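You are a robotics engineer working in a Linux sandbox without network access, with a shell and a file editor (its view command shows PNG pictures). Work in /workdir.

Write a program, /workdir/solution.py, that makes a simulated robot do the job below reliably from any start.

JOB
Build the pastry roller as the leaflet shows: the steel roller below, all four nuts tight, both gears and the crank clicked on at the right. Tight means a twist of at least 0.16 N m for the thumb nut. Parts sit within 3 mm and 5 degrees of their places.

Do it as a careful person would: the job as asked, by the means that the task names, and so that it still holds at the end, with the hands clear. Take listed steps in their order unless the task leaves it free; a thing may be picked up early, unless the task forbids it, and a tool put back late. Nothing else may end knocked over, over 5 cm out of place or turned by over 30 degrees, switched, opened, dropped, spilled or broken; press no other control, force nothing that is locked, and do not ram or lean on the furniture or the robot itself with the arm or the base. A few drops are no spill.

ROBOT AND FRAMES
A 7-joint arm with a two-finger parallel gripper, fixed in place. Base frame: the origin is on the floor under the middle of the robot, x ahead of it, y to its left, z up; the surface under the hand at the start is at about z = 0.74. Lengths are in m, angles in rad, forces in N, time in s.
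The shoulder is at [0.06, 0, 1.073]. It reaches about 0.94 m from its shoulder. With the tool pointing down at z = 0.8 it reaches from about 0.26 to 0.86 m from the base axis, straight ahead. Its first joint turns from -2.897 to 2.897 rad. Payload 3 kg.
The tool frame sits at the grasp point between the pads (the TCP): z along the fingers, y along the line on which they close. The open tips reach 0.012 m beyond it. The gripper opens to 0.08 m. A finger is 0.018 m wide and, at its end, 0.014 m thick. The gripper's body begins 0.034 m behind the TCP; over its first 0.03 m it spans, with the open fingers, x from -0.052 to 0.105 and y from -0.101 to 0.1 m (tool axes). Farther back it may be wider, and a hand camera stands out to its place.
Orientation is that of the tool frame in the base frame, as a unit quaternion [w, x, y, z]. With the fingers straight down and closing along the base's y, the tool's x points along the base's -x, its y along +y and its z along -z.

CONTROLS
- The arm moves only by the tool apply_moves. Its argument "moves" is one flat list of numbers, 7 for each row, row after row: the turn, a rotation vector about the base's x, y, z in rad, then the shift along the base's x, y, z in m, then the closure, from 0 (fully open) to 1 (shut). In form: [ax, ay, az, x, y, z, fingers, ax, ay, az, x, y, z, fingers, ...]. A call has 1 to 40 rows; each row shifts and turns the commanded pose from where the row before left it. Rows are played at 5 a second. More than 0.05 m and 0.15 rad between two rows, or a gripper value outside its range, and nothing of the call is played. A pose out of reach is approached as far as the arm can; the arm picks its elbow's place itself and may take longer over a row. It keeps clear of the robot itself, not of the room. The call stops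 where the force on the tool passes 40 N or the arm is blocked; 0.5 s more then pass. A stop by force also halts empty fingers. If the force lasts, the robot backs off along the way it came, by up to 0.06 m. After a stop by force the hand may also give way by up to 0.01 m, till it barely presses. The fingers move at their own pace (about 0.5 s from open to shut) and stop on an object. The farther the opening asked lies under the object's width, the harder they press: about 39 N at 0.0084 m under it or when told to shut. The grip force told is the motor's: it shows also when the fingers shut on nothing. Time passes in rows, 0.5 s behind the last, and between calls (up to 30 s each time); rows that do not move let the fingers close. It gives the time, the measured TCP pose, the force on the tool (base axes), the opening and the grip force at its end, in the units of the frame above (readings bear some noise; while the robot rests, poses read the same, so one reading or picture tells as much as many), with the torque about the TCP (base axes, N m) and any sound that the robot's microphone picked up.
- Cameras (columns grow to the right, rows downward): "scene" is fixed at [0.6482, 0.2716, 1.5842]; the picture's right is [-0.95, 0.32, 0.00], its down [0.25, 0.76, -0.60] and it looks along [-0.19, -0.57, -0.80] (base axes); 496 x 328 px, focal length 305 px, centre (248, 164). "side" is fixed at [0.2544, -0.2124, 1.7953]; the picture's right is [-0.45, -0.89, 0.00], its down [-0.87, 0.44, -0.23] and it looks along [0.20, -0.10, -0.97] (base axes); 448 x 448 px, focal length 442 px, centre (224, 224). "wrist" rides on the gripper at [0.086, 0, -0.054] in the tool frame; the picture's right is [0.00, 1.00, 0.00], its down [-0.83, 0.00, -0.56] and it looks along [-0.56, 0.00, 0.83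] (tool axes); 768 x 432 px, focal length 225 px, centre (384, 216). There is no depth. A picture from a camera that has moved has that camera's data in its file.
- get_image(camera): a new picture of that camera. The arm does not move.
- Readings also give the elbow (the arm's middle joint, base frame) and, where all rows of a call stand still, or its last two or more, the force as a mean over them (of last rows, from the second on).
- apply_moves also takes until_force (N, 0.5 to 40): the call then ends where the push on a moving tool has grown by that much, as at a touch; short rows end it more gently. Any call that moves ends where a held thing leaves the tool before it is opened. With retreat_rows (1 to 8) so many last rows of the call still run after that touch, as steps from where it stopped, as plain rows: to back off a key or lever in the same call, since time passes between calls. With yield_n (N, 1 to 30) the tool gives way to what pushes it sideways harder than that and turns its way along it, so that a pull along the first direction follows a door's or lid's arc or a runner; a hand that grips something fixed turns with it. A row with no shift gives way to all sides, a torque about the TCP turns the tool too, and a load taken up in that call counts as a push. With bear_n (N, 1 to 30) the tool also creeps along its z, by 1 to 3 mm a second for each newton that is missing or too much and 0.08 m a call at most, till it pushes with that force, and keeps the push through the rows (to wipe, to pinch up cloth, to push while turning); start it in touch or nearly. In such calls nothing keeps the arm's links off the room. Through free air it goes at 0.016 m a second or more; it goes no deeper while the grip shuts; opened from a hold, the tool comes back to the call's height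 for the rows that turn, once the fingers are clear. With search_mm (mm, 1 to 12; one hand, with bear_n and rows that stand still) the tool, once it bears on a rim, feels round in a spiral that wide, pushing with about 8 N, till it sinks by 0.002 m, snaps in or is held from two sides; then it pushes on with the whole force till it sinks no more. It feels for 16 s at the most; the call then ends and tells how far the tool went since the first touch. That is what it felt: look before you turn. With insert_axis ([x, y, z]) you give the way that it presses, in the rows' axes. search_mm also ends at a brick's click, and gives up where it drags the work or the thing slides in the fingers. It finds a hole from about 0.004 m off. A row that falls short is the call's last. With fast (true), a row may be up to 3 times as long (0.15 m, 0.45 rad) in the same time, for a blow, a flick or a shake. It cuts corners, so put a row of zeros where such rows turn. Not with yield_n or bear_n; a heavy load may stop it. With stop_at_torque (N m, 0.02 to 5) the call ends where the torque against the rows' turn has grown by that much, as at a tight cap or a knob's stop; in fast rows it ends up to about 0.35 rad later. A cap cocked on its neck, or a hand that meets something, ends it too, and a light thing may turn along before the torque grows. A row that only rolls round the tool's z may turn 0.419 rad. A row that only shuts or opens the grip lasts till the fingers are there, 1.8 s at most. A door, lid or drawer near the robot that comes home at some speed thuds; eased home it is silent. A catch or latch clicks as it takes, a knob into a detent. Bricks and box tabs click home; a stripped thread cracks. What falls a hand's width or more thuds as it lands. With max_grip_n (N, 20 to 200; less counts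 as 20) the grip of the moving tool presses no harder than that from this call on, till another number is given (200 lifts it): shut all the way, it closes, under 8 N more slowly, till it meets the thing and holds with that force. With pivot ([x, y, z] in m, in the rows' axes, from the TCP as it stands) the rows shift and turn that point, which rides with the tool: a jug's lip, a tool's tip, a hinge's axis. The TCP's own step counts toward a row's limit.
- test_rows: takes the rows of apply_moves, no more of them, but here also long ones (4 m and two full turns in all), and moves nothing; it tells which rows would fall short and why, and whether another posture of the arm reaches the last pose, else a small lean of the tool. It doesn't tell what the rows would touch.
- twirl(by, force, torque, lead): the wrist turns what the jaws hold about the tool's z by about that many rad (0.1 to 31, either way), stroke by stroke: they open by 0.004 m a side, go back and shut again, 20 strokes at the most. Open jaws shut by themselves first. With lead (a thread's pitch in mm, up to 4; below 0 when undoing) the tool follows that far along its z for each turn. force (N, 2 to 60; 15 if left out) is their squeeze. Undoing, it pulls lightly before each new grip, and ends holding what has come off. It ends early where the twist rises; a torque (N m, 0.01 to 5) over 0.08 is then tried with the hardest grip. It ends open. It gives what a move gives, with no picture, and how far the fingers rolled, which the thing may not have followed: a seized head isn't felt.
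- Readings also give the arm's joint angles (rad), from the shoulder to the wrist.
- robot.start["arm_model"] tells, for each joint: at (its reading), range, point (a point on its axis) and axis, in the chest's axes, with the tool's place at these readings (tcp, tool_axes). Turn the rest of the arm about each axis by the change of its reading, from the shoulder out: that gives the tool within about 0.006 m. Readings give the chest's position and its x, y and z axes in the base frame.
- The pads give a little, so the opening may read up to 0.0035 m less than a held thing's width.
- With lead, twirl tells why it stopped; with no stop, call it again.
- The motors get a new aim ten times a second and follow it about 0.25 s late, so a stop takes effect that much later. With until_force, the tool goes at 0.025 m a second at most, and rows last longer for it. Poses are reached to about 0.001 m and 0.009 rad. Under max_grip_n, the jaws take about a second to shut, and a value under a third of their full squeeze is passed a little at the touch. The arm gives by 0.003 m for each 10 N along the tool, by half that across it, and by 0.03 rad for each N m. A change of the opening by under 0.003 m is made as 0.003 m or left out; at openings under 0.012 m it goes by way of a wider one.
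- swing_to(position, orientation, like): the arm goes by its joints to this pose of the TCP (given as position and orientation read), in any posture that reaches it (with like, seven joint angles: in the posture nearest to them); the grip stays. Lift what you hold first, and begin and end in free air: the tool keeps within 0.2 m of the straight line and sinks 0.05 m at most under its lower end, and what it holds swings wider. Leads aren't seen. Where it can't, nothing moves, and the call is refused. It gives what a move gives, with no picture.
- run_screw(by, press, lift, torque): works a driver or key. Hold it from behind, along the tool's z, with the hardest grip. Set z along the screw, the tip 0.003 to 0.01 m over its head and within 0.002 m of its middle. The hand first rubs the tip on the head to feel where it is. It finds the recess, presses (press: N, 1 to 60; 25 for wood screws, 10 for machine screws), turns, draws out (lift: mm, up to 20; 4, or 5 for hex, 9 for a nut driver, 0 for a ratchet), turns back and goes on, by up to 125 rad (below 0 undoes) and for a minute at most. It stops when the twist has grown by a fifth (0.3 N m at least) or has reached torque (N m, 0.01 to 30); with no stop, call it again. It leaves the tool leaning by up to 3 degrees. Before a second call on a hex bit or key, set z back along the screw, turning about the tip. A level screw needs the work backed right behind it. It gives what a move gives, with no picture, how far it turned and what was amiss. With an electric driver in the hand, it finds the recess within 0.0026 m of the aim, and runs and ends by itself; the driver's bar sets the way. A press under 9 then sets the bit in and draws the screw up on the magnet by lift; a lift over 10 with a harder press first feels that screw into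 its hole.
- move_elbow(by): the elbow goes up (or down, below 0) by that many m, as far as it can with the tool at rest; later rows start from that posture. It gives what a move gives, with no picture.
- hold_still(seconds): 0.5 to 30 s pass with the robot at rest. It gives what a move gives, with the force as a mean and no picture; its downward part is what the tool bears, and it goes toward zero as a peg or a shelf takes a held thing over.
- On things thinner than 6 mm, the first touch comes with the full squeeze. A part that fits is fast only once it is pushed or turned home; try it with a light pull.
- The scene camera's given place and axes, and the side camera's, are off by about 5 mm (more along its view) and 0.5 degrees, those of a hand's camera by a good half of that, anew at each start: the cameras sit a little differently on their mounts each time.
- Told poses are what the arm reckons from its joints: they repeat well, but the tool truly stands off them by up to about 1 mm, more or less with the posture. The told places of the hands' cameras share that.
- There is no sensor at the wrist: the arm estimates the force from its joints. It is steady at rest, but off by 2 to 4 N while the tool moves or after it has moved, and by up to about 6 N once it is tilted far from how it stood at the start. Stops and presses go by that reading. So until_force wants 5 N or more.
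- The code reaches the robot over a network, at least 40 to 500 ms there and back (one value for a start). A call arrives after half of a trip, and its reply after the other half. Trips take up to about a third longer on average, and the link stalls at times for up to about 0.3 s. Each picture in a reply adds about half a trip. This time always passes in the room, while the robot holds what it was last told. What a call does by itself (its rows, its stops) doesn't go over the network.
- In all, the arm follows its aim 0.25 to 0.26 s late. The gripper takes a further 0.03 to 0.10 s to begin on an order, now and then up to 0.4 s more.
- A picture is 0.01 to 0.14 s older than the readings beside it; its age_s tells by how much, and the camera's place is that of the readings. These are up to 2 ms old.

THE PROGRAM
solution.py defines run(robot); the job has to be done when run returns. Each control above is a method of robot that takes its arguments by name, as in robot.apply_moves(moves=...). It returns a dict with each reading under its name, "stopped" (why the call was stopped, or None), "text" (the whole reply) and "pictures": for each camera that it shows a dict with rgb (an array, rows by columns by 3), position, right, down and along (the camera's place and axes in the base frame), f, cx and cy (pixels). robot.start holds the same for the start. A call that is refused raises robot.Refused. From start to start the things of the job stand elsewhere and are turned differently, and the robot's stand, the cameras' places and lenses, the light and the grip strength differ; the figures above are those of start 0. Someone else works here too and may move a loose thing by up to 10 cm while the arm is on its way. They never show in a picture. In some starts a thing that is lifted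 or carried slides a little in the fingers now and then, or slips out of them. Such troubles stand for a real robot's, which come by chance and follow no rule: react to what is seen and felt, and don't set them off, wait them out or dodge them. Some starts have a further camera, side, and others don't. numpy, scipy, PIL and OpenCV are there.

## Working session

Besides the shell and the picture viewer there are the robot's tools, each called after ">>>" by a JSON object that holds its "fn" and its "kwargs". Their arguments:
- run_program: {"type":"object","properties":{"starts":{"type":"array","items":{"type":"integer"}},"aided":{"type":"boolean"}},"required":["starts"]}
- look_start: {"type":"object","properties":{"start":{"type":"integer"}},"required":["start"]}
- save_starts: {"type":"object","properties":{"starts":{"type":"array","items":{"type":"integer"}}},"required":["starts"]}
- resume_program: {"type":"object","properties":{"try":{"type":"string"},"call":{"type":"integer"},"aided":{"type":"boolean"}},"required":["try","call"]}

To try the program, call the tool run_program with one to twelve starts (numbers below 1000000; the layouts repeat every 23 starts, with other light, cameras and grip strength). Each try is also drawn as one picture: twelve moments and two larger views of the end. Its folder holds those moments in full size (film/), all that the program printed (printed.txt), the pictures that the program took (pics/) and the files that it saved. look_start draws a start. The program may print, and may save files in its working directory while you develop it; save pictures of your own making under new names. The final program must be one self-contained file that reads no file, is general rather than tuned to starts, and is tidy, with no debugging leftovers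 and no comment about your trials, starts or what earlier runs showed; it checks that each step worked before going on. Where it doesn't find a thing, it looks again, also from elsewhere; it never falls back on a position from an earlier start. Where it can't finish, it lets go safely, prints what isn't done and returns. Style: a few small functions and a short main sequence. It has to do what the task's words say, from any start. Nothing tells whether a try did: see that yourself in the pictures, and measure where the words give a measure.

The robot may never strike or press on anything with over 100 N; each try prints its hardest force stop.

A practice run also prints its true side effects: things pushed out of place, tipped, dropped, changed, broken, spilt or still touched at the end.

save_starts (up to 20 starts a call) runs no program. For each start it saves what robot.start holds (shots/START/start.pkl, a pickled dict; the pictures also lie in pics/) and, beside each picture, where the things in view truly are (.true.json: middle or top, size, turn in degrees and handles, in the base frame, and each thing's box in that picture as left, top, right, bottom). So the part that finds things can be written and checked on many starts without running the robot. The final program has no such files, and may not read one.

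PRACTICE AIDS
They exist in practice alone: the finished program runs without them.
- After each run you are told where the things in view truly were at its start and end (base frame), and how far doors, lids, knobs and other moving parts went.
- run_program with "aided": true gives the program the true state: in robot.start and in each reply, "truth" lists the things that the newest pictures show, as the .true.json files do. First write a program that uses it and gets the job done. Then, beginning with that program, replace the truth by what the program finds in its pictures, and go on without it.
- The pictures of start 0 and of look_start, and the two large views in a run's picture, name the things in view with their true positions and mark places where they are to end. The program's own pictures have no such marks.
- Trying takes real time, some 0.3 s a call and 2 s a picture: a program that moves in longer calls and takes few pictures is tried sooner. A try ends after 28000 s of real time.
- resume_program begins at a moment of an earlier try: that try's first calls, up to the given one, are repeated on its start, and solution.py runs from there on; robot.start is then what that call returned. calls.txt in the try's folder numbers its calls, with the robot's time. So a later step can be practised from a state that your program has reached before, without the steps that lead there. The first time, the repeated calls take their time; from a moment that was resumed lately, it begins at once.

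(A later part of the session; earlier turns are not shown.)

>>> {"fn": "run_program", "kwargs": {"starts": [0,1,3,4,5,6,7,8], "aided": true}}

```text
start 0: the program ran to its end; ended at 1130 s after 745 calls; force stops 0; side effects: none; picture: runs/036_start0/film.png
truly, at the start (base frame, m): roller base middle [0.518, -0.405, 0.826], turned -135.0 degrees; bottom bearing middle [0.612, -0.235, 0.751], turned -64.0 degrees; bottom bearing middle [0.826, -0.346, 0.751], turned 141.0 degrees; double bearing middle [0.66, -0.31, 0.761], turned -87.0 degrees; double bearing middle [0.764, -0.385, 0.761], turned -140.0 degrees; bearing cover middle [0.67, -0.144, 0.752], turned -119.0 degrees; bearing cover middle [0.672, 0.017, 0.752], turned -148.0 degrees; steel roller middle [0.367, -0.251, 0.768], turned 136.0 degrees; wooden roller middle [0.427, -0.293, 0.768], turned 136.0 degrees; feed table middle [0.804, -0.23, 0.792], turned 11.0 degrees; cross bar middle [0.542, -0.062, 0.756], turned -135.0 degrees; cross bar middle [0.579, -0.099, 0.756], turned -135.0 degrees; yellow gear middle [0.212, -0.531, 0.768], turned 133.0 degrees; blue gear middle [0.174, -0.566, 0.768], turned 133.0 degrees; thumb nut middle [0.288, -0.392, 0.748], turned 125.0 degrees; thumb nut middle [0.209, -0.427, 0.748], turned -31.0 degrees
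truly, at the end (base frame, m): roller base middle [0.518, -0.405, 0.826], turned -135.0 degrees; bottom bearing middle [0.58, -0.346, 0.813], turned -135.0 degrees; bottom bearing middle [0.459, -0.466, 0.813], turned 45.0 degrees; double bearing middle [0.66, -0.31, 0.761], turned -87.0 degrees; double bearing middle [0.764, -0.385, 0.761], turned -140.0 degrees; bearing cover middle [0.67, -0.144, 0.752], turned -119.0 degrees; bearing cover middle [0.672, 0.017, 0.752], turned -148.0 degrees; steel roller middle [0.427, -0.323, 0.76], turned -45.0 degrees; wooden roller middle [0.413, -0.277, 0.768], turned 135.0 degrees; feed table middle [0.804, -0.23, 0.792], turned 11.0 degrees; cross bar middle [0.542, -0.062, 0.756], turned -135.0 degrees; cross bar middle [0.579, -0.099, 0.756], turned -135.0 degrees; yellow gear middle [0.212, -0.531, 0.768], turned 133.0 degrees; blue gear middle [0.174, -0.566, 0.768], turned 133.0 degrees; thumb nut middle [0.288, -0.392, 0.748], turned 125.0 degrees; thumb nut middle [0.209, -0.427, 0.748], turned -31.0 degrees
bottom bearing: the bottom bearing slipped out
bottom bearing: the grip on the bottom bearing failed
steel roller: the steel roller slipped out
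steel roller: the steel roller cannot be gripped
steel roller: the steel roller cannot be gripped
steel roller: the steel roller is not to be seen
GAVE UP the steel roller is not to be seen

start 1: the program ran to its end; ended at 1730 s after 1005 calls; force stops 0; side effects: none; picture: runs/036_start1/film.png
truly, at the start (base frame, m): roller base middle [0.408, 0.51, 0.826], turned -44.0 degrees; bottom bearing middle [0.27, 0.64, 0.751], turned -32.0 degrees; bottom bearing middle [0.382, 0.709, 0.751], turned 52.0 degrees; double bearing middle [0.337, 0.633, 0.761], turned -40.0 degrees; double bearing middle [0.558, 0.537, 0.761], turned 44.0 degrees; bearing cover middle [0.088, 0.698, 0.752], turned -159.0 degrees; bearing cover middle [0.283, 0.772, 0.752], turned 86.0 degrees; steel roller middle [0.248, 0.389, 0.768], turned -144.0 degrees; wooden roller middle [0.299, 0.441, 0.768], turned -144.0 degrees; feed table middle [0.209, 0.867, 0.762], turned -137.0 degrees; cross bar middle [0.036, 0.592, 0.756], turned -47.0 degrees; cross bar middle [0.074, 0.628, 0.756], turned -47.0 degrees; yellow gear middle [0.498, 0.153, 0.768], turned -130.0 degrees; blue gear middle [0.539, 0.12, 0.768], turned -130.0 degrees; thumb nut middle [0.408, 0.338, 0.748], turned 36.0 degrees; thumb nut middle [0.421, 0.233, 0.748], turned 159.0 degrees
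truly, at the end (base frame, m): roller base middle [0.408, 0.51, 0.826], turned -44.0 degrees; bottom bearing middle [0.349, 0.571, 0.813], turned -44.0 degrees; bottom bearing middle [0.472, 0.454, 0.813], turned -44.0 degrees; double bearing middle [0.349, 0.571, 0.845], turned -44.0 degrees; double bearing middle [0.472, 0.454, 0.845], turned -44.0 degrees; bearing cover middle [0.348, 0.571, 0.877], turned 136.0 degrees; bearing cover middle [0.471, 0.454, 0.877], turned -44.0 degrees; steel roller middle [0.424, 0.499, 0.824], turned -134.0 degrees; wooden roller middle [0.416, 0.507, 0.865], turned -134.0 degrees; feed table middle [0.373, 0.474, 0.806], turned -44.0 degrees; cross bar middle [0.39, 0.49, 0.893], turned -43.0 degrees; cross bar middle [0.431, 0.534, 0.893], turned -44.0 degrees; yellow gear middle [0.485, 0.441, 0.824], turned -134.0 degrees; blue gear middle [0.485, 0.441, 0.865], turned -134.0 degrees; thumb nut middle [0.451, 0.432, 0.914], turned 45.0 degrees; thumb nut middle [0.493, 0.475, 0.914], turned 171.0 degrees
steel roller: the steel roller slipped out
feed table: the feed table slipped out
double bearing: the double bearing slipped out
double bearing: the double bearing slipped out
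bearing cover: the bearing cover slipped out
yellow gear: the yellow gear slipped out
blue gear: the blue gear slipped out
blue gear: the grip on the blue gear failed
crank: the crank slipped out
done

start 3: the program ran to its end; ended at 3600 s after 2068 calls; force stops 0; side effects: none; picture: runs/036_start3/film.png
truly, at the start (base frame, m): roller base middle [0.464, -0.452, 0.826], turned -139.0 degrees; bottom bearing middle [0.575, -0.24, 0.751], turned -163.0 degrees; bottom bearing middle [0.45, -0.217, 0.751], turned -133.0 degrees; double bearing middle [0.61, -0.347, 0.761], turned -177.0 degrees; double bearing middle [0.723, -0.373, 0.761], turned 161.0 degrees; bearing cover middle [0.688, -0.263, 0.752], turned -117.0 degrees; bearing cover middle [0.649, -0.475, 0.752], turned -27.0 degrees; steel roller middle [0.332, -0.318, 0.768], turned 135.0 degrees; wooden roller middle [0.391, -0.361, 0.768], turned 135.0 degrees; feed table middle [0.865, -0.29, 0.792], turned 69.0 degrees; cross bar middle [0.524, -0.088, 0.756], turned -130.0 degrees; cross bar middle [0.564, -0.122, 0.756], turned -130.0 degrees; yellow gear middle [0.134, -0.533, 0.768], turned 126.0 degrees; blue gear middle [0.092, -0.563, 0.768], turned 126.0 degrees; thumb nut middle [0.22, -0.485, 0.748], turned 30.0 degrees; thumb nut middle [0.154, -0.45, 0.748], turned -98.0 degrees
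truly, at the end (base frame, m): roller base middle [0.464, -0.452, 0.826], turned -139.0 degrees; bottom bearing middle [0.531, -0.399, 0.813], turned 41.0 degrees; bottom bearing middle [0.402, -0.511, 0.813], turned -139.0 degrees; double bearing middle [0.53, -0.399, 0.845], turned 41.0 degrees; double bearing middle [0.401, -0.511, 0.845], turned 41.0 degrees; bearing cover middle [0.402, -0.511, 0.877], turned -139.0 degrees; bearing cover middle [0.53, -0.399, 0.877], turned -139.0 degrees; steel roller middle [0.481, -0.442, 0.824], turned -49.0 degrees; wooden roller middle [0.472, -0.45, 0.865], turned 131.0 degrees; feed table middle [0.501, -0.494, 0.806], turned -141.0 degrees; cross bar middle [0.485, -0.478, 0.893], turned -139.0 degrees; cross bar middle [0.446, -0.432, 0.893], turned -139.0 degrees; yellow gear middle [0.544, -0.387, 0.824], turned -49.0 degrees; blue gear middle [0.544, -0.387, 0.865], turned -49.0 degrees; thumb nut middle [0.511, -0.376, 0.914], turned -90.0 degrees; thumb nut middle [0.382, -0.487, 0.914], turned -83.0 degrees
bottom bearing: the bottom bearing slipped out
bottom bearing: the bottom bearing has moved
bottom bearing: the bottom bearing has moved
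bottom bearing: the bottom bearing has moved
bottom bearing: the bottom bearing has moved
bottom bearing: the bottom bearing slipped out
bottom bearing: the bottom bearing has moved
steel roller: the steel roller slipped out
feed table: the feed table is not on its guide
feed table: the bearing cover slipped out
feed table: the arm was stopped: stopped in row 1: the held thing left the tool; the commanded pose is now the measured one
feed table: the feed table is not on its guide
wooden roller: the wooden roller slipped out
bearing cover: the bearing cover slipped out
cross bar: the cross bar slipped out
thumb nut: the thumb nut slipped out
yellow gear: the yellow gear slipped out
yellow gear: the yellow gear has moved
crank: the crank does not go on
done

start 4: the program ran to its end; ended at 990 s after 758 calls; force stops 0; side effects: none; picture: runs/036_start4/film.png
truly, at the start (base frame, m): roller base middle [0.638, 0.254, 0.826], turned -136.0 degrees; bottom bearing middle [0.371, 0.444, 0.751], turned 60.0 degrees; bottom bearing middle [0.563, 0.369, 0.751], turned -153.0 degrees; double bearing middle [0.321, 0.42, 0.761], turned -142.0 degrees; double bearing middle [0.398, 0.579, 0.761], turned -174.0 degrees; bearing cover middle [0.403, 0.744, 0.752], turned 164.0 degrees; bearing cover middle [0.491, 0.435, 0.752], turned -25.0 degrees; steel roller middle [0.411, 0.154, 0.768], turned -135.0 degrees; wooden roller middle [0.454, 0.214, 0.768], turned -135.0 degrees; feed table middle [0.238, 0.522, 0.792], turned 178.0 degrees; cross bar middle [0.212, 0.339, 0.756], turned -48.0 degrees; cross bar middle [0.251, 0.374, 0.756], turned -48.0 degrees; yellow gear middle [0.704, -0.013, 0.768], turned -138.0 degrees; blue gear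 middle [0.739, -0.052, 0.768], turned -138.0 degrees; thumb nut middle [0.522, 0.034, 0.748], turned 155.0 degrees; thumb nut middle [0.615, -0.038, 0.748], turned 162.0 degrees
truly, at the end (base frame, m): roller base middle [0.638, 0.253, 0.826], turned -136.0 degrees; bottom bearing middle [0.579, 0.192, 0.813], turned 44.0 degrees; bottom bearing middle [0.702, 0.31, 0.813], turned -136.0 degrees; double bearing middle [0.579, 0.193, 0.845], turned -136.0 degrees; double bearing middle [0.702, 0.311, 0.845], turned -136.0 degrees; bearing cover middle [0.579, 0.193, 0.877], turned -136.0 degrees; bearing cover middle [0.702, 0.311, 0.877], turned 44.0 degrees; steel roller middle [0.626, 0.238, 0.824], turned 134.0 degrees; wooden roller middle [0.635, 0.246, 0.865], turned 134.0 degrees; feed table middle [0.603, 0.29, 0.806], turned 44.0 degrees; cross bar middle [0.62, 0.274, 0.893], turned -136.0 degrees; cross bar middle [0.662, 0.23, 0.893], turned -136.0 degrees; yellow gear middle [0.566, 0.179, 0.824], turned 134.0 degrees; blue gear middle [0.566, 0.18, 0.865], turned 134.0 degrees; thumb nut middle [0.558, 0.214, 0.914], turned -179.0 degrees; thumb nut middle [0.6, 0.171, 0.914], turned -125.0 degrees
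steel roller: the steel roller slipped out
double bearing: the double bearing slipped out
bearing cover: the bearing cover slipped out
thumb nut: the thumb nut slipped out
thumb nut: the thumb nut slipped out
crank: the crank slipped out
done

start 5: the program ran to its end; ended at 1232 s after 605 calls; force stops 0; side effects: none; picture: runs/036_start5/film.png
truly, at the start (base frame, m): roller base middle [0.679, 0.069, 0.826], turned -92.0 degrees; bottom bearing middle [0.568, 0.17, 0.751], turned 5.0 degrees; bottom bearing middle [0.636, 0.367, 0.751], turned 82.0 degrees; double bearing middle [0.588, 0.41, 0.761], turned -85.0 degrees; double bearing middle [0.65, 0.317, 0.761], turned -89.0 degrees; bearing cover middle [0.653, 0.261, 0.752], turned -90.0 degrees; bearing cover middle [0.746, 0.418, 0.752], turned -147.0 degrees; steel roller middle [0.44, 0.182, 0.768], turned -180.0 degrees; wooden roller middle [0.512, 0.194, 0.768], turned -180.0 degrees; feed table middle [0.747, 0.585, 0.792], turned -96.0 degrees; cross bar middle [0.443, 0.448, 0.756], turned -101.0 degrees; cross bar middle [0.494, 0.438, 0.756], turned -101.0 degrees; yellow gear middle [0.573, -0.152, 0.768], turned 148.0 degrees; blue gear middle [0.545, -0.196, 0.768], turned 148.0 degrees; thumb nut middle [0.444, -0.022, 0.748], turned 162.0 degrees; thumb nut middle [0.501, -0.061, 0.748], turned -163.0 degrees
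truly, at the end (base frame, m): roller base middle [0.679, 0.069, 0.826], turned -92.0 degrees; bottom bearing middle [0.679, -0.016, 0.813], turned -91.0 degrees; bottom bearing middle [0.685, 0.154, 0.813], turned -92.0 degrees; double bearing middle [0.768, 0.111, 0.755], turned -2.0 degrees; double bearing middle [0.685, 0.155, 0.845], turned -92.0 degrees; bearing cover middle [0.653, 0.261, 0.752], turned -90.0 degrees; bearing cover middle [0.746, 0.418, 0.752], turned -147.0 degrees; steel roller middle [0.681, 0.049, 0.824], turned -2.0 degrees; wooden roller middle [0.512, 0.194, 0.768], turned -180.0 degrees; feed table middle [0.629, 0.07, 0.806], turned -92.0 degrees; cross bar middle [0.443, 0.448, 0.756], turned -101.0 degrees; cross bar middle [0.494, 0.438, 0.756], turned -101.0 degrees; yellow gear middle [0.573, -0.152, 0.768], turned 148.0 degrees; blue gear middle [0.545, -0.196, 0.768], turned 148.0 degrees; thumb nut middle [0.444, -0.022, 0.748], turned 162.0 degrees; thumb nut middle [0.501, -0.061, 0.748], turned -163.0 degrees
double bearing: the double bearing slipped out
double bearing: the double bearing cannot be gripped
double bearing: the double bearing cannot be gripped
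double bearing: the double bearing is not to be seen
GAVE UP the double bearing is not to be seen

start 6: the program ran to its end; ended at 2451 s after 1584 calls; force stops 0; side effects: none; picture: runs/036_start6/film.png
truly, at the start (base frame, m): roller base middle [0.628, -0.2, 0.826], turned -74.0 degrees; bottom bearing middle [0.798, 0.172, 0.751], turned -21.0 degrees; bottom bearing middle [0.617, 0.033, 0.751], turned -85.0 degrees; double bearing middle [0.592, 0.108, 0.761], turned -13.0 degrees; double bearing middle [0.715, 0.131, 0.761], turned 87.0 degrees; bearing cover middle [0.633, -0.026, 0.752], turned 65.0 degrees; bearing cover middle [0.52, 0.038, 0.752], turned 19.0 degrees; steel roller middle [0.408, -0.179, 0.768], turned 178.0 degrees; wooden roller middle [0.48, -0.17, 0.768], turned 178.0 degrees; feed table middle [0.473, 0.231, 0.792], turned 156.0 degrees; cross bar middle [0.386, 0.053, 0.756], turned -84.0 degrees; cross bar middle [0.438, 0.058, 0.756], turned -84.0 degrees; yellow gear middle [0.484, -0.476, 0.768], turned -178.0 degrees; blue gear middle [0.487, -0.528, 0.768], turned -178.0 degrees; thumb nut middle [0.417, -0.341, 0.748], turned 61.0 degrees; thumb nut middle [0.398, -0.438, 0.748], turned 94.0 degrees
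truly, at the end (base frame, m): roller base middle [0.628, -0.2, 0.826], turned -74.0 degrees; bottom bearing middle [0.607, -0.117, 0.813], turned -74.0 degrees; bottom bearing middle [0.654, -0.281, 0.813], turned -74.0 degrees; double bearing middle [0.654, -0.281, 0.845], turned -74.0 degrees; double bearing middle [0.607, -0.117, 0.845], turned 106.0 degrees; bearing cover middle [0.654, -0.281, 0.877], turned 106.0 degrees; bearing cover middle [0.608, -0.117, 0.877], turned -74.0 degrees; steel roller middle [0.637, -0.219, 0.824], turned -164.0 degrees; wooden roller middle [0.633, -0.208, 0.865], turned -164.0 degrees; feed table middle [0.579, -0.214, 0.806], turned 106.0 degrees; cross bar middle [0.602, -0.208, 0.893], turned 105.0 degrees; cross bar middle [0.66, -0.191, 0.893], turned -74.0 degrees; yellow gear middle [0.484, -0.476, 0.768], turned -178.0 degrees; blue gear middle [0.487, -0.528, 0.768], turned -178.0 degrees; thumb nut middle [0.625, -0.289, 0.914], turned 73.0 degrees; thumb nut middle [0.579, -0.125, 0.914], turned 134.0 degrees
bottom bearing: the bottom bearing slipped out
feed table: the feed table slipped out
double bearing: the double bearing slipped out
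double bearing: the double bearing is not as it was
double bearing: the double bearing slipped out
double bearing: the grip on the double bearing failed
bearing cover: the bearing cover slipped out
bearing cover: the bearing cover slipped out
bearing cover: the bearing cover slipped out
bearing cover: the bearing cover does not go on
bearing cover: the bearing cover slipped out
cross bar: the cross bar slipped out
thumb nut: the thumb nut slipped out
thumb nut: the thumb nut slipped out
thumb nut: the thumb nut is not to be seen
GAVE UP the thumb nut is not to be seen

start 7: the program ran to its end; ended at 1805 s after 1301 calls; force stops 0; side effects: none; picture: runs/036_start7/film.png
truly, at the start (base frame, m): roller base middle [0.617, 0.405, 0.826], turned -24.0 degrees; bottom bearing middle [0.462, 0.578, 0.751], turned -75.0 degrees; bottom bearing middle [0.337, 0.649, 0.751], turned 118.0 degrees; double bearing middle [0.365, 0.529, 0.761], turned -146.0 degrees; double bearing middle [0.416, 0.609, 0.761], turned -44.0 degrees; bearing cover middle [0.484, 0.507, 0.752], turned 135.0 degrees; bearing cover middle [0.114, 0.643, 0.752], turned 99.0 degrees; steel roller middle [0.408, 0.297, 0.768], turned -140.0 degrees; wooden roller middle [0.456, 0.352, 0.768], turned -140.0 degrees; feed table middle [0.405, 0.778, 0.792], turned -45.0 degrees; cross bar middle [0.208, 0.506, 0.756], turned -42.0 degrees; cross bar middle [0.243, 0.544, 0.756], turned -42.0 degrees; yellow gear middle [0.643, 0.075, 0.768], turned -120.0 degrees; blue gear middle [0.688, 0.049, 0.768], turned -120.0 degrees; thumb nut middle [0.509, 0.16, 0.748], turned -73.0 degrees; thumb nut middle [0.746, 0.147, 0.748], turned 145.0 degrees
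truly, at the end (base frame, m): roller base middle [0.617, 0.405, 0.826], turned -24.0 degrees; bottom bearing middle [0.541, 0.442, 0.813], turned -24.0 degrees; bottom bearing middle [0.696, 0.373, 0.813], turned 156.0 degrees; double bearing middle [0.541, 0.441, 0.845], turned 156.0 degrees; double bearing middle [0.696, 0.373, 0.845], turned -24.0 degrees; bearing cover middle [0.696, 0.373, 0.877], turned 156.0 degrees; bearing cover middle [0.541, 0.441, 0.877], turned -24.0 degrees; steel roller middle [0.637, 0.399, 0.824], turned 66.0 degrees; wooden roller middle [0.626, 0.404, 0.865], turned 66.0 degrees; feed table middle [0.596, 0.359, 0.806], turned -24.0 degrees; cross bar middle [0.606, 0.38, 0.893], turned -24.0 degrees; cross bar middle [0.631, 0.435, 0.893], turned -24.0 degrees; yellow gear middle [0.643, 0.075, 0.768], turned -120.0 degrees; blue gear middle [0.688, 0.049, 0.768], turned -120.0 degrees; thumb nut middle [0.553, 0.47, 0.914], turned -54.0 degrees; thumb nut middle [0.684, 0.346, 0.914], turned 145.0 degrees
bottom bearing: the bottom bearing slipped out
steel roller: the steel roller slipped out
feed table: the feed table slipped out
double bearing: the double bearing slipped out
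cross bar: the cross bar slipped out
thumb nut: the thumb nut slipped out
thumb nut: the thumb nut slipped out
thumb nut: the thumb nut is not as it was
thumb nut: the thumb nut is not on its guide
thumb nut: the thumb nut is not to be seen
GAVE UP the thumb nut is not to be seen

start 8: the program ran to its end; ended at 2684 s after 1682 calls; force stops 0; side effects: pr bar1 was dropped, not set down; pr drive was dropped, not set down; pr crank was dropped, not set down; pr low2 was dropped, not set down; picture: runs/036_start8/film.png
truly, at the start (base frame, m): roller base middle [0.345, 0.588, 0.826], turned -1.0 degrees; bottom bearing middle [0.15, 0.476, 0.751], turned 5.0 degrees; bottom bearing middle [0.147, 0.737, 0.751], turned -136.0 degrees; double bearing middle [0.182, 0.62, 0.761], turned -2.0 degrees; double bearing middle [0.06, 0.619, 0.761], turned -59.0 degrees; bearing cover middle [0.043, 0.52, 0.752], turned -16.0 degrees; bearing cover middle [0.038, 0.718, 0.752], turned -141.0 degrees; steel roller middle [0.318, 0.354, 0.768], turned -108.0 degrees; wooden roller middle [0.328, 0.427, 0.768], turned -107.0 degrees; feed table middle [-0.123, 0.599, 0.792], turned -84.0 degrees; cross bar middle [0.033, 0.336, 0.756], turned -7.0 degrees; cross bar middle [0.039, 0.388, 0.756], turned -7.0 degrees; yellow gear middle [0.692, 0.405, 0.768], turned -65.0 degrees; blue gear middle [0.739, 0.427, 0.768], turned -65.0 degrees; thumb nut middle [0.51, 0.338, 0.748], turned 137.0 degrees; thumb nut middle [0.584, 0.476, 0.748], turned -156.0 degrees
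truly, at the end (base frame, m): roller base middle [0.345, 0.588, 0.826], turned -1.0 degrees; bottom bearing middle [0.26, 0.593, 0.813], turned -1.0 degrees; bottom bearing middle [0.43, 0.589, 0.813], turned 178.0 degrees; double bearing middle [0.43, 0.589, 0.845], turned -2.0 degrees; double bearing middle [0.26, 0.593, 0.845], turned 179.0 degrees; bearing cover middle [0.43, 0.589, 0.877], turned -2.0 degrees; bearing cover middle [0.26, 0.592, 0.877], turned 179.0 degrees; steel roller middle [0.365, 0.591, 0.824], turned -92.0 degrees; wooden roller middle [0.353, 0.591, 0.865], turned 89.0 degrees; feed table middle [0.344, 0.538, 0.806], turned 0.0 degrees; cross bar middle [0.344, 0.561, 0.893], turned -1.0 degrees; cross bar middle [0.345, 0.621, 0.893], turned -1.0 degrees; yellow gear middle [0.449, 0.588, 0.824], turned 88.0 degrees; blue gear middle [0.448, 0.588, 0.865], turned -91.0 degrees; thumb nut middle [0.261, 0.623, 0.914], turned 173.0 degrees; thumb nut middle [0.26, 0.563, 0.914], turned -122.0 degrees
bottom bearing: the bottom bearing slipped out
bottom bearing: the bottom bearing slipped out
bottom bearing: the bottom bearing slipped out
bottom bearing: the bottom bearing slipped out
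steel roller: the steel roller slipped out
steel roller: the steel roller cannot be gripped
double bearing: the double bearing slipped out
double bearing: the arm was stopped: fell short
double bearing: the double bearing cannot be gripped
double bearing: the double bearing cannot be gripped
double bearing: the grip on the double bearing failed
double bearing: the double bearing slipped out
wooden roller: the wooden roller slipped out
bearing cover: the bearing cover slipped out
bearing cover: the bearing cover slipped out
cross bar: the cross bar slipped out
thumb nut: the thumb nut slipped out
thumb nut: the thumb nut slipped out
thumb nut: the thumb nut slipped out
yellow gear: the yellow gear has moved
blue gear: the blue gear has moved
crank: the crank slipped out
done
```

```bash
cd /workdir; ls; wc -l src/*.py; ls runs | tail -20
```

```text
__pycache__
dev
pics
runs
shots
solution.py
src
start0
tmp
  186 src/a_geometry.py
  201 src/b_parts.py
  162 src/c_vision.py
  153 src/c_vision2.py
  145 src/d_arm.py
  151 src/e_room.py
  200 src/e_search.py
  246 src/f_plan.py
  348 src/g_steps.py
   26 src/h_main.py
 1818 total
031_start11
032_start11
033_start16
033_start17
033_start18
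033_start19
033_start2
033_start20
033_start21
033_start22
034_start16
035_start16
036_start0
036_start1
036_start3
036_start4
036_start5
036_start6
036_start7
036_start8
```

```bash
cd /workdir; cat src/a_geometry.py src/b_parts.py
```

```text
"""Builds the pastry roller: finds each part by its edges, plans a grip, fits it, checks it."""
import collections
import contextlib
import functools
import itertools

import cv2
import numpy as np
from scipy.spatial.distance import cdist
from scipy.spatial.transform import Rotation

MM = 0.001
X, Y, Z = np.eye(3)


# ---------------------------------------------------------------- poses

def pose(rotation=np.eye(3), position=(0, 0, 0)):
    result = np.eye(4)
    result[:3, :3], result[:3, 3] = rotation, position
    return result


def shift(vector):
    return pose(position=vector)


def at(x=0, y=0, z=0):
    """A shift given in mm."""
    return shift(np.array([x, y, z]) * MM)


def turn(axis, degrees):
    return pose(Rotation.from_rotvec(np.radians(degrees) * np.asarray(axis, float)).as_matrix())


def inverse(frame):
    return pose(frame[:3, :3].T, -frame[:3, :3].T @ frame[:3, 3])


def carry(frame, points):
    return points @ frame[:3, :3].T + frame[:3, 3]


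def unit(vectors):
    return vectors / np.maximum(np.linalg.norm(vectors, axis=-1, keepdims=True), 1e-12)


def twist(start, end):
    """The turn and the shift, in the outer axes, that lead from one pose to another."""
    rotation = Rotation.from_matrix(end[:3, :3] @ start[:3, :3].T).as_rotvec()
    return np.r_[rotation, end[:3, 3] - start[:3, 3]]


def twisted(frame, step):
    return pose(Rotation.from_rotvec(step[:3]).as_matrix() @ frame[:3, :3], frame[:3, 3] + step[3:])


def apart(first, second):
    """Distance in metres and angle in degrees between two poses."""
    step = twist(first, second)
    return np.linalg.norm(step[3:]), np.degrees(np.linalg.norm(step[:3]))


# ---------------------------------------------------------------- shapes (sizes in mm)

def box(x, y, z):
    """A solid from three spans; a single number is a width about zero."""
    spans = np.array([(-s / 2, s / 2) if np.isscalar(s) else s for s in (x, y, z)]) * MM
    return spans.min(1), spans.max(1), -1


def rod(axis, span, diameter, at=(0, 0, 0)):
    spans = [span if i == axis else (at[i] - diameter / 2, at[i] + diameter / 2) for i in range(3)]
    return (*box(*spans)[:2], axis)


def line(start, end, spacing=4 * MM):
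    count = int(np.clip(round(np.linalg.norm(end - start) / spacing), 2, 24))
    points = start + np.outer((np.arange(count) + 0.5) / count, end - start)
    return np.c_[points, np.tile(unit(end - start), (count, 1))]


def ring(axis, centre, radius):
    count = 16 if radius < 7 * MM else 24 if radius < 15 * MM else 40
    angle = (np.arange(count)[:, None] + 0.5) * 2 * np.pi / count
    u, v = np.eye(3)[(axis + 1) % 3], np.eye(3)[(axis + 2) % 3]
    return np.c_[centre + radius * (np.cos(angle) * u + np.sin(angle) * v), np.cos(angle) * v - np.sin(angle) * u]


def hole(axis, centre, diameter):
    return ring(axis, np.array(centre) * MM, diameter / 2 * MM)


def solid_edges(low, high, axis):
    if axis >= 0:
        radius = (high - low)[axis - 1] / 2
        ends = [np.where(np.arange(3) == axis, end, (low + high) / 2) for end in (low, high)]
        return [ring(axis, end, radius) for end in ends]
    corners = [np.where(bits, high, low) for bits in itertools.product((0, 1), repeat=3)]
    return [line(corners[i], corners[i + d]) for d in (1, 2, 4) for i in range(8) if not i & d]


def solid_skin(low, high, axis):
    spacing = max(5 * MM, np.max(high - low) / 40)
    ticks = [np.linspace(a, b, int((b - a) / spacing) + 2 + (axis not in (-1, i))) for i, (a, b) in enumerate(zip(low, high))]
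    points = np.stack(np.meshgrid(*ticks), -1).reshape(-1, 3)
    points = points[((points == low) | (points == high)).any(1)]
    if axis >= 0:
        out = (points - (low + high) / 2) * (np.arange(3) != axis)
        points += unit(out) * np.abs(out).max(1, keepdims=True) - out
    return points


class Shape:
    """Boxes and rods along the axes of a part's own frame, with the edges that they show."""

    def __init__(self, solids, marks=(), plain=()):
        self.low, self.high, self.axis = (np.array(column) for column in zip(*solids, *plain))
        self.edges = np.vstack([edge for solid in solids for edge in solid_edges(*solid)] + list(marks))
        self.rods = [solid for solid in solids if solid[2] >= 0]
        self.solids, self.heart = [*solids, *plain], (self.low[0] + self.high[0]) / 2
        self.corners = np.vstack([np.where(bits, self.high, self.low) for bits in itertools.product((0, 1), repeat=3)])

    def skin(self):
        return np.vstack([solid_skin(*solid) for solid in self.solids])

    def spots(self):
        """Scattered points on the first solid."""
        points = solid_skin(*self.solids[0])
        return points[np.arange(150) * 7919 % len(points)]

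    def lying(self, rotation):
        """The pose in which the shape, turned so, touches the floor of its frame."""
        return shift(-carry(rotation, self.skin)[:, 2].min() * Z) @ rotation

    def gap(self, points, frame, reach=0.03):
        """The distance of the nearest point from the shape in a pose, up to a reach; below zero if it lies within."""
        local = frame[:3, :3].T @ points.T - (frame[:3, 3] @ frame[:3, :3])[:, None]
        near = (local > self.low.min(0)[:, None] - reach) & (local < self.high.max(0)[:, None] + reach)
        local, half = local.compress(near[0] & near[1] & near[2], axis=1), (self.high - self.low) / 2
        middle = local[:, None] - (self.low + half).T[..., None]
        beyond = np.abs(middle) - half.T[..., None]
        for i in np.flatnonzero(self.axis >= 0):
            axis = self.axis[i]
            beyond[axis - 1, i] = np.sqrt(middle[axis - 1, i] ** 2 + middle[axis - 2, i] ** 2) - half[i, axis - 1]
            beyond[axis - 2, i] = -1
        outside = np.maximum(beyond, 0)
        return min(np.sqrt(np.einsum('ijk,ijk->jk', outside, outside).min(initial=reach ** 2)), reach) or beyond.max(0).min()

    def hides(self, points, eye, grow=-0.2 * MM):
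        """Which of the points lie in or behind the shape, as seen from the eye."""
        ray = eye - points
        ray = np.where(np.abs(ray) < 1e-9, 1e-9, ray)[:, None]
        first = (self.low - grow - points[:, None]) / ray
        second = (self.high + grow - points[:, None]) / ray
        near = np.maximum(np.minimum(first, second).max(2), 0)
        far = np.minimum(np.maximum(first, second).min(2), 1)
        for i in np.flatnonzero(self.axis >= 0):
            across = np.arange(3) != self.axis[i]
            start, way = (points - (self.low[i] + self.high[i]) / 2)[:, across], ray[:, 0, across]
            radius = (self.high[i] - self.low[i])[across][0] / 2 + grow
            square = (way ** 2).sum(1)
            middle = -(start * way).sum(1) / square
            half = np.sqrt(np.maximum(middle ** 2 - ((start ** 2).sum(1) - radius ** 2) / square, 0))
            near[:, i], far[:, i] = np.maximum(near[:, i], middle - half), np.minimum(far[:, i], middle + half)
        return (far > near).any(1)

    def contours(self, eye):
        """Points and directions of all edges, with the outlines that the rods show to the eye."""
        edges = [self.edges]
        for low, high, axis in self.rods:
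            along, radius = np.eye(3)[axis], (high - low)[axis - 1] / 2
            centre, half = (low + high) / 2, along * (high - low) / 2
            sight = (eye - centre) * (1 - along)
            cosine = min(radius / max(np.linalg.norm(sight), 1e-9), 1)
            for sign in (1, -1):
                out = cosine * unit(sight) + sign * np.sqrt(1 - cosine ** 2) * np.cross(along, unit(sight))
                edges.append(line(centre + radius * out - half, centre + radius * out + half))
        return np.vstack(edges)

    def outline(self, eye):
        edges = self.contours(eye)
        return edges[~self.hides(edges[:, :3], eye)]


# ---------------------------------------------------------------- the parts (sizes in mm)

POSTS = [(x, y) for x in (-85, 85) for y in (-30, 30)]
POST_TOP = 173 * MM
UPRIGHT, HALF_TURN, UPSIDE_DOWN = np.eye(4), turn(Z, 180), turn(X, 180)
ALL_ROUND = range(-180, 180, 15)
Hold = collections.namedtuple('Hold', 'frame width cost')


def holds(centre, width, closing, approach, tilts=ALL_ROUND, cost=0.0):
    """Tool poses in a part's frame about one closing line, with the hand either way round."""
    ways = [(side * closing, turn(closing, tilt)[:3, :3] @ approach) for tilt in tilts for side in (1, -1)]
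    return [Hold(at(*centre) @ pose(np.array([np.cross(y, z), y, z]).T), width * MM, cost) for y, z in ways]


def pushes(face, tilts):
    """Tool poses in which the fingers, astride the shaft, touch a hub's outer face with the corners of their tips."""
    return [hold for tilt in tilts
            for hold in holds(carry(turn(Y, tilt), np.array([9, 0, 11.6])) + face * X, 5, Y, -Z, [tilt])]


def spins(axis):
    return [turn(axis, angle) for angle in ALL_ROUND if angle]


class Kind:
    """A sort of part, with its shape, its paint and its holds.

    Rests are its poses as it comes with the kit; lies are those on the bare table.
    Twins are the turns that leave it looking the same; fits are further turns in which it goes on its seat.
    A crisp part shows nearly all of its edges. From close by, a part may show only some of them truly.
    """

    def __init__(self, name, shape, paint, rests, lies=(), twins=(), fits=(), holds=(), pushes=(),
                 light=False, crisp=False, close=None):
        self.name, self.shape, self.close, self.paint = name, shape, close or shape, paint
        self.holds, self.pushes, self.light, self.crisp = holds, pushes, light, crisp
        self.twins, self.fits = np.array([UPRIGHT, *twins]), np.array([UPRIGHT, *fits])
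        self.rests, self.lies = rests, [shape.lying(rotation) for rotation in lies]
        self.postures = rests + [lie for lie in self.lies if not any(np.allclose(lie, rest, atol=MM) for rest in rests)]

    def alike(self, first, second):
        """Whether the part looks the same when turned as in either pose."""
        return np.abs((first @ self.twins - second)[:, :3, :3]).max((1, 2)).min() < 0.01

    def leans(self):
        """Poses in which the part may lean on something, spread evenly between its lies."""
        frames = list(self.lies)
        for pitch, roll in itertools.product(range(-90, 91, 10), range(0, 360, 10)):
            rotation = turn(X, pitch) @ turn(Y, roll)
            if ((rotation @ self.twins)[:, 2, :3] @ np.array(frames)[:, 2, :3].T).max() < 0.945:
                frames.append(self.shape.lying(rotation))
        return frames[len(self.lies):]

    def spares(self):
        """Holds across any solid that fits between the fingers, for when the part lies awkwardly."""
        found = []
        for low, high, axis in self.shape.solids[:2 if len(self.twins) < 9 else 1]:
            size, middle = (high - low) / MM, (high + low) / 2 / MM
            ends = [side * max(size.max() / 2 - 12, 0) * np.eye(3)[size.argmax()] for side in (0, -1, 1)]
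            rolls = (0, 45) if axis >= 0 and len(self.twins) < 9 else (0,)
            for closing, end, roll in itertools.product(np.flatnonzero(size < 56), ends[:1 + 2 * (size.max() > 42)], rolls):
                place = at(*(middle + end)) @ turn(np.eye(3)[axis], roll)
                found += [hold._replace(frame=place @ hold.frame @ at(z=-back)) for back in (3, 9)
                          for hold in holds((0, 0, 0), size[closing], np.eye(3)[closing], np.eye(3)[closing - 1],
                                            cost=6 + back / 6 + np.abs(end).max() / 30)]
        return found


def block(name, height, paint, grooves):
    top = height / 2
    marks = [hole(2, (0, y, z), 9.2) for y in (-30, 30) for z in (-top, top)]
    for side in grooves:
        marks += [line(np.array([-8, y, side * top]) * MM, np.array([8, y, side * top]) * MM, 1.6 * MM)
                  for y in (-6.3, 6.3)]
        arcs = np.vstack([hole(0, (x, 0, side * top), 12.6) for x in (-8, 8)])
        marks.append(arcs[np.abs(arcs[:, 2]) < top * MM])
    shape = Shape([box(16, 84, height)], marks)
    for side in grooves:
        points, along_y = shape.edges[:, :3] / MM, np.abs(shape.edges[:, 4]) > 0.999
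        shape.edges = shape.edges[~(along_y & (np.abs(points[:, 1]) < 6.3) & (side * points[:, 2] > top - 0.1))]
    grips = [hold for y in (0, 15, 33) for z in (top - 5, 5 - top) for hold in holds((0, y, z), 16, X, -Z, cost=y / 30)]
    grips += [hold for y in (15, 33) for x in (-8, 8) for hold in holds((x, y, 0), height, Z, -X, cost=1.5)]
    flips = [UPSIDE_DOWN, turn(Y, 180)] if len(grooves) == 2 else []
    lies = [UPRIGHT, turn(Y, 90), turn(X, 90)] + [UPSIDE_DOWN] * (not flips)
    return Kind(name, shape, paint, [at(z=top)], lies, twins=[HALF_TURN] + flips, holds=grips,
                pushes=holds((0, 0, top + 11.6), -10, X, -Z, [0]), light=True, crisp=True)


def roller(name, reach, paint):
    shape = Shape([rod(0, 120, 40), rod(0, (60, 76), 18), rod(0, (-76, -60), 18), rod(0, (76, 94), 12),
                   rod(0, (-96, -76), 12), rod(0, (94, reach), 10)])
    grips = [hold for x in (0, -15, 15) for hold in holds((x, 0, 0), 40, Y, -Z, range(-30, 31, 15), abs(x) / 15)]
    return Kind(name, shape, paint, [at(z=28)], [UPRIGHT], twins=spins(X), holds=grips)


def gear(name, paint):
    shape = Shape([rod(0, 12, 42.5), rod(0, (6, 14), 22)], [hole(0, (x, 0, 0), 10.4) for x in (-6, 14)])
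    close = Shape(shape.solids[1:], [hole(0, (x, 0, 0), 10.4) for x in (-6, 14)] * 3, shape.solids[:1])
    grips = holds((9.5, 0, 3), 41, Y, -Z, range(20, 76, 5)) + holds((12, 0, 5), 41, Y, -Z, range(35, 61, 5), 0.2)
    grips += holds((5, 0, 5), 41, Y, -Z, (10, 15, 20), 0.3) + holds((0, 0, 5), 41, Y, -Z, (-15, 0), 1)
    grips += holds((-3, 0, 6), 41, Y, -Z, range(-60, -29, 5), 1)
    return Kind(name, shape, paint, [at(z=28)], [UPRIGHT, turn(Y, -90), turn(Y, 90)], twins=spins(X), holds=grips,
                pushes=pushes(14, range(10, 61, 5)), close=close)


def feed_table():
    shape = Shape([box(116, 54, (32, 36)), box(40, 8, (-52, 32)), box((-58, -54.5), 54, (36, 52)),
                   box((54.5, 58), 54, (36, 52))])
    grips = holds((0, 0, 39), 54, Y, -Z, range(-45, 46, 15))
    grips += [hold for y in (-18, 0, 18) for z in (50, 53)
              for hold in holds((56.2, y, z), 3.5, X, -Z, range(-90, 91, 15), z / 30)]
    grips += [hold for z in (-30, 0) for hold in holds((0, 0, z), 40, X, Z, range(-120, 121, 15), 2)]
    tipped = turn(X, 74.7)
    return Kind('feed table', shape, 'steel', [at(z=52), at(z=62), shape.lying(tipped)], [tipped, UPSIDE_DOWN],
                [HALF_TURN], holds=grips, pushes=holds((0, 0, 47.6), -10, Y, -Z, [0]))


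def cross_bar():
    shape = Shape([box(196, 20, 8)], [hole(2, (x, 0, z), 9.3) for x in (-85, 85) for z in (-4, 4)])
    grips = [hold for x in (0, -20, 20) for z in (5, 10)
             for hold in holds((x, 0, z), 20, Y, -Z, range(-45, 46, 15), abs(x) / 20 + z / 10)]
    return Kind('cross bar', shape, 'red', [at(z=16)], [UPRIGHT], twins=[HALF_TURN, UPSIDE_DOWN, turn(Y, 180)],
                holds=grips, pushes=holds((0, 0, 15.6), -10, Y, -Z, [0]), crisp=True)


def thumb_nut():
    shape = Shape([rod(2, (-3.5, 8.5), 27.6), rod(2, (-8.5, -3.5), 18)], [hole(2, (0, 0, z), 8.6) for z in (-8.5, 8.5)])
    grips = holds((0, 0, 5.5), 28, Y, -Z, (0,)) + holds((0, 0, 9), 28, Y, -Z, (10, 20, 30), 3)
    grips += holds((4, 0, 9), 28, Y, -Z, range(30, 61, 5), 3) + holds((4, 0, -8), 28, Y, Z, range(-55, -29, 5), 3)
    return Kind('thumb nut', shape, 'black', [at(z=8.5)], [UPRIGHT, turn(Y, 90), UPSIDE_DOWN], twins=spins(Z),
                holds=grips, crisp=True)


def crank():
    shape = Shape([rod(0, (21, 64), 22, (0, 0, -60)), rod(0, (0, 23), 22), box((15, 20), 13, (-66, -11))],
                  [hole(0, (0, 0, 0), 10)])
    sides = [turn(X, 90), turn(X, -90)]
    grips = [hold._replace(frame=at(z=-60) @ turn(X, spin) @ hold.frame) for spin in range(0, 360, 45)
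             for up in (4, 7) for hold in holds((39, 0, up), 22, Y, -Z, range(-45, 46, 15), up / 6)]
    grips += [hold for side in (1, -1) for x, z, width in ((11.5, 0, 23), (17.5, -30, 5))
              for hold in holds((x, 7 * side, z), width, X, -side * Y, range(-45, 46, 15), 3)]
    return Kind('crank', shape, 'wood', [shape.lying(side) for side in sides], sides, fits=spins(X), holds=grips,
                pushes=pushes(23, range(10, 61, 5)))


BASE = Kind('base', Shape(
    [box(216, (-72, 66), (0, 14)), box(52.6, (-63.3, -42.7), (14, 52.5))]
    + [box((x - 9.3, x + 9.3), 87, (14, 62)) for x in (-85, 85)]
    + [rod(2, (62, 172.5), 8, (x, y, 0)) for x, y in POSTS],
    solid_edges(*box(41, (-57.5, -48.5), (45, 52.5))) + [hole(2, (x, y, 173.4), 6.2) for x, y in POSTS]),
    'teal', [UPRIGHT])
LEAFLET = Kind('leaflet', Shape([box(420, (0, 2), (0, 300))]), 'cream', [at(z=4) @ turn(X, -30)])
HOLDER = Kind('holder', Shape([box(80, 70, (0, 9)), box(53, 21, (9, 34.5))], solid_edges(*box(41, 9, (25, 34.5)))),
              'wood', [UPRIGHT], [UPRIGHT], twins=[HALF_TURN])
BOTTOM, DOUBLE = block('bottom bearing', 22, 'yellow', [1]), block('double bearing', 41.6, 'white', [1, -1])
COVER = block('bearing cover', 24, 'black', [-1])
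STEEL, WOODEN = roller('steel roller', 137, 'steel'), roller('wooden roller', 113, 'brown')
YELLOW, BLUE = gear('yellow gear', 'yellow'), gear('blue gear', 'blue')
FEED, BAR, NUT, CRANK = feed_table(), cross_bar(), thumb_nut(), crank()

# The low wooden stands on which some parts come.
RACK, CRADLE, TRESTLE = (Kind('stand', Shape([box(x, y, (0, 6))]), 'wood', [UPRIGHT])
                         for x, y in ((144, 76), (54, 64), (130, 56)))
STANDS = {STEEL: RACK, WOODEN: RACK, YELLOW: CRADLE, BLUE: CRADLE, BAR: TRESTLE}

# A seat: the part's place on the base, the way in, how far before its place the part meets its guide,
# how far before its place it may be let go to slide the rest, how far short it may stop, and the push in N.
Seat = collections.namedtuple('Seat', 'kind frame way entry slide leeway push', defaults=(0, 2.5 * MM, 12))
PITCH, CLICKING = 1.25, (BLUE, YELLOW, CRANK)


def on_posts(kind, x, y, z):
    top, bottom = z * MM + kind.shape.high[:, 2].max(), z * MM + kind.shape.low[:, 2].min()
    return Seat(kind, at(x, y, z), -Z, POST_TOP - bottom, max(POST_TOP - top - 4 * MM, 0))


SEATS = [*(on_posts(BOTTOM, x, 0, 73) for x in (-85, 85)),
         Seat(STEEL, at(z=84), -Z, 10 * MM, 0),
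         Seat(FEED, at(0, -53, 66), -Z, 38.5 * MM, 22 * MM),
         *(on_posts(DOUBLE, x, 0, 104.7) for x in (-85, 85)),
         Seat(WOODEN, at(z=125.3), -Z, 10 * MM, 0),
         *(on_posts(COVER, x, 0, 137.3) for x in (-85, 85)),
         *(on_posts(BAR, 0, y, 153.5) for y in (30, -30)),
         *(on_posts(NUT, x, y, 166)._replace(leeway=11.5 * MM, push=10) for x, y in POSTS),
         Seat(YELLOW, at(100, 0, 84), -X, 43 * MM, 27 * MM),
         Seat(BLUE, at(100, 0, 125.3), -X, 19 * MM),
         Seat(CRANK, at(114, 0, 84), -X, 23 * MM)]
KIT = collections.Counter([seat.kind for seat in SEATS] + [HOLDER])


def with_part(assembly, seat):
    """The base as it looks with one more part in its place."""
    offset, part = seat.frame[:3, 3], seat.kind.shape
    shape = Shape(assembly.shape.solids + [(low + offset, high + offset, axis) for low, high, axis in part.solids])
    shape.edges = np.vstack([assembly.shape.edges, part.edges + np.r_[offset, 0, 0, 0]])
    return Kind(assembly.name, shape, assembly.paint, assembly.rests)
```

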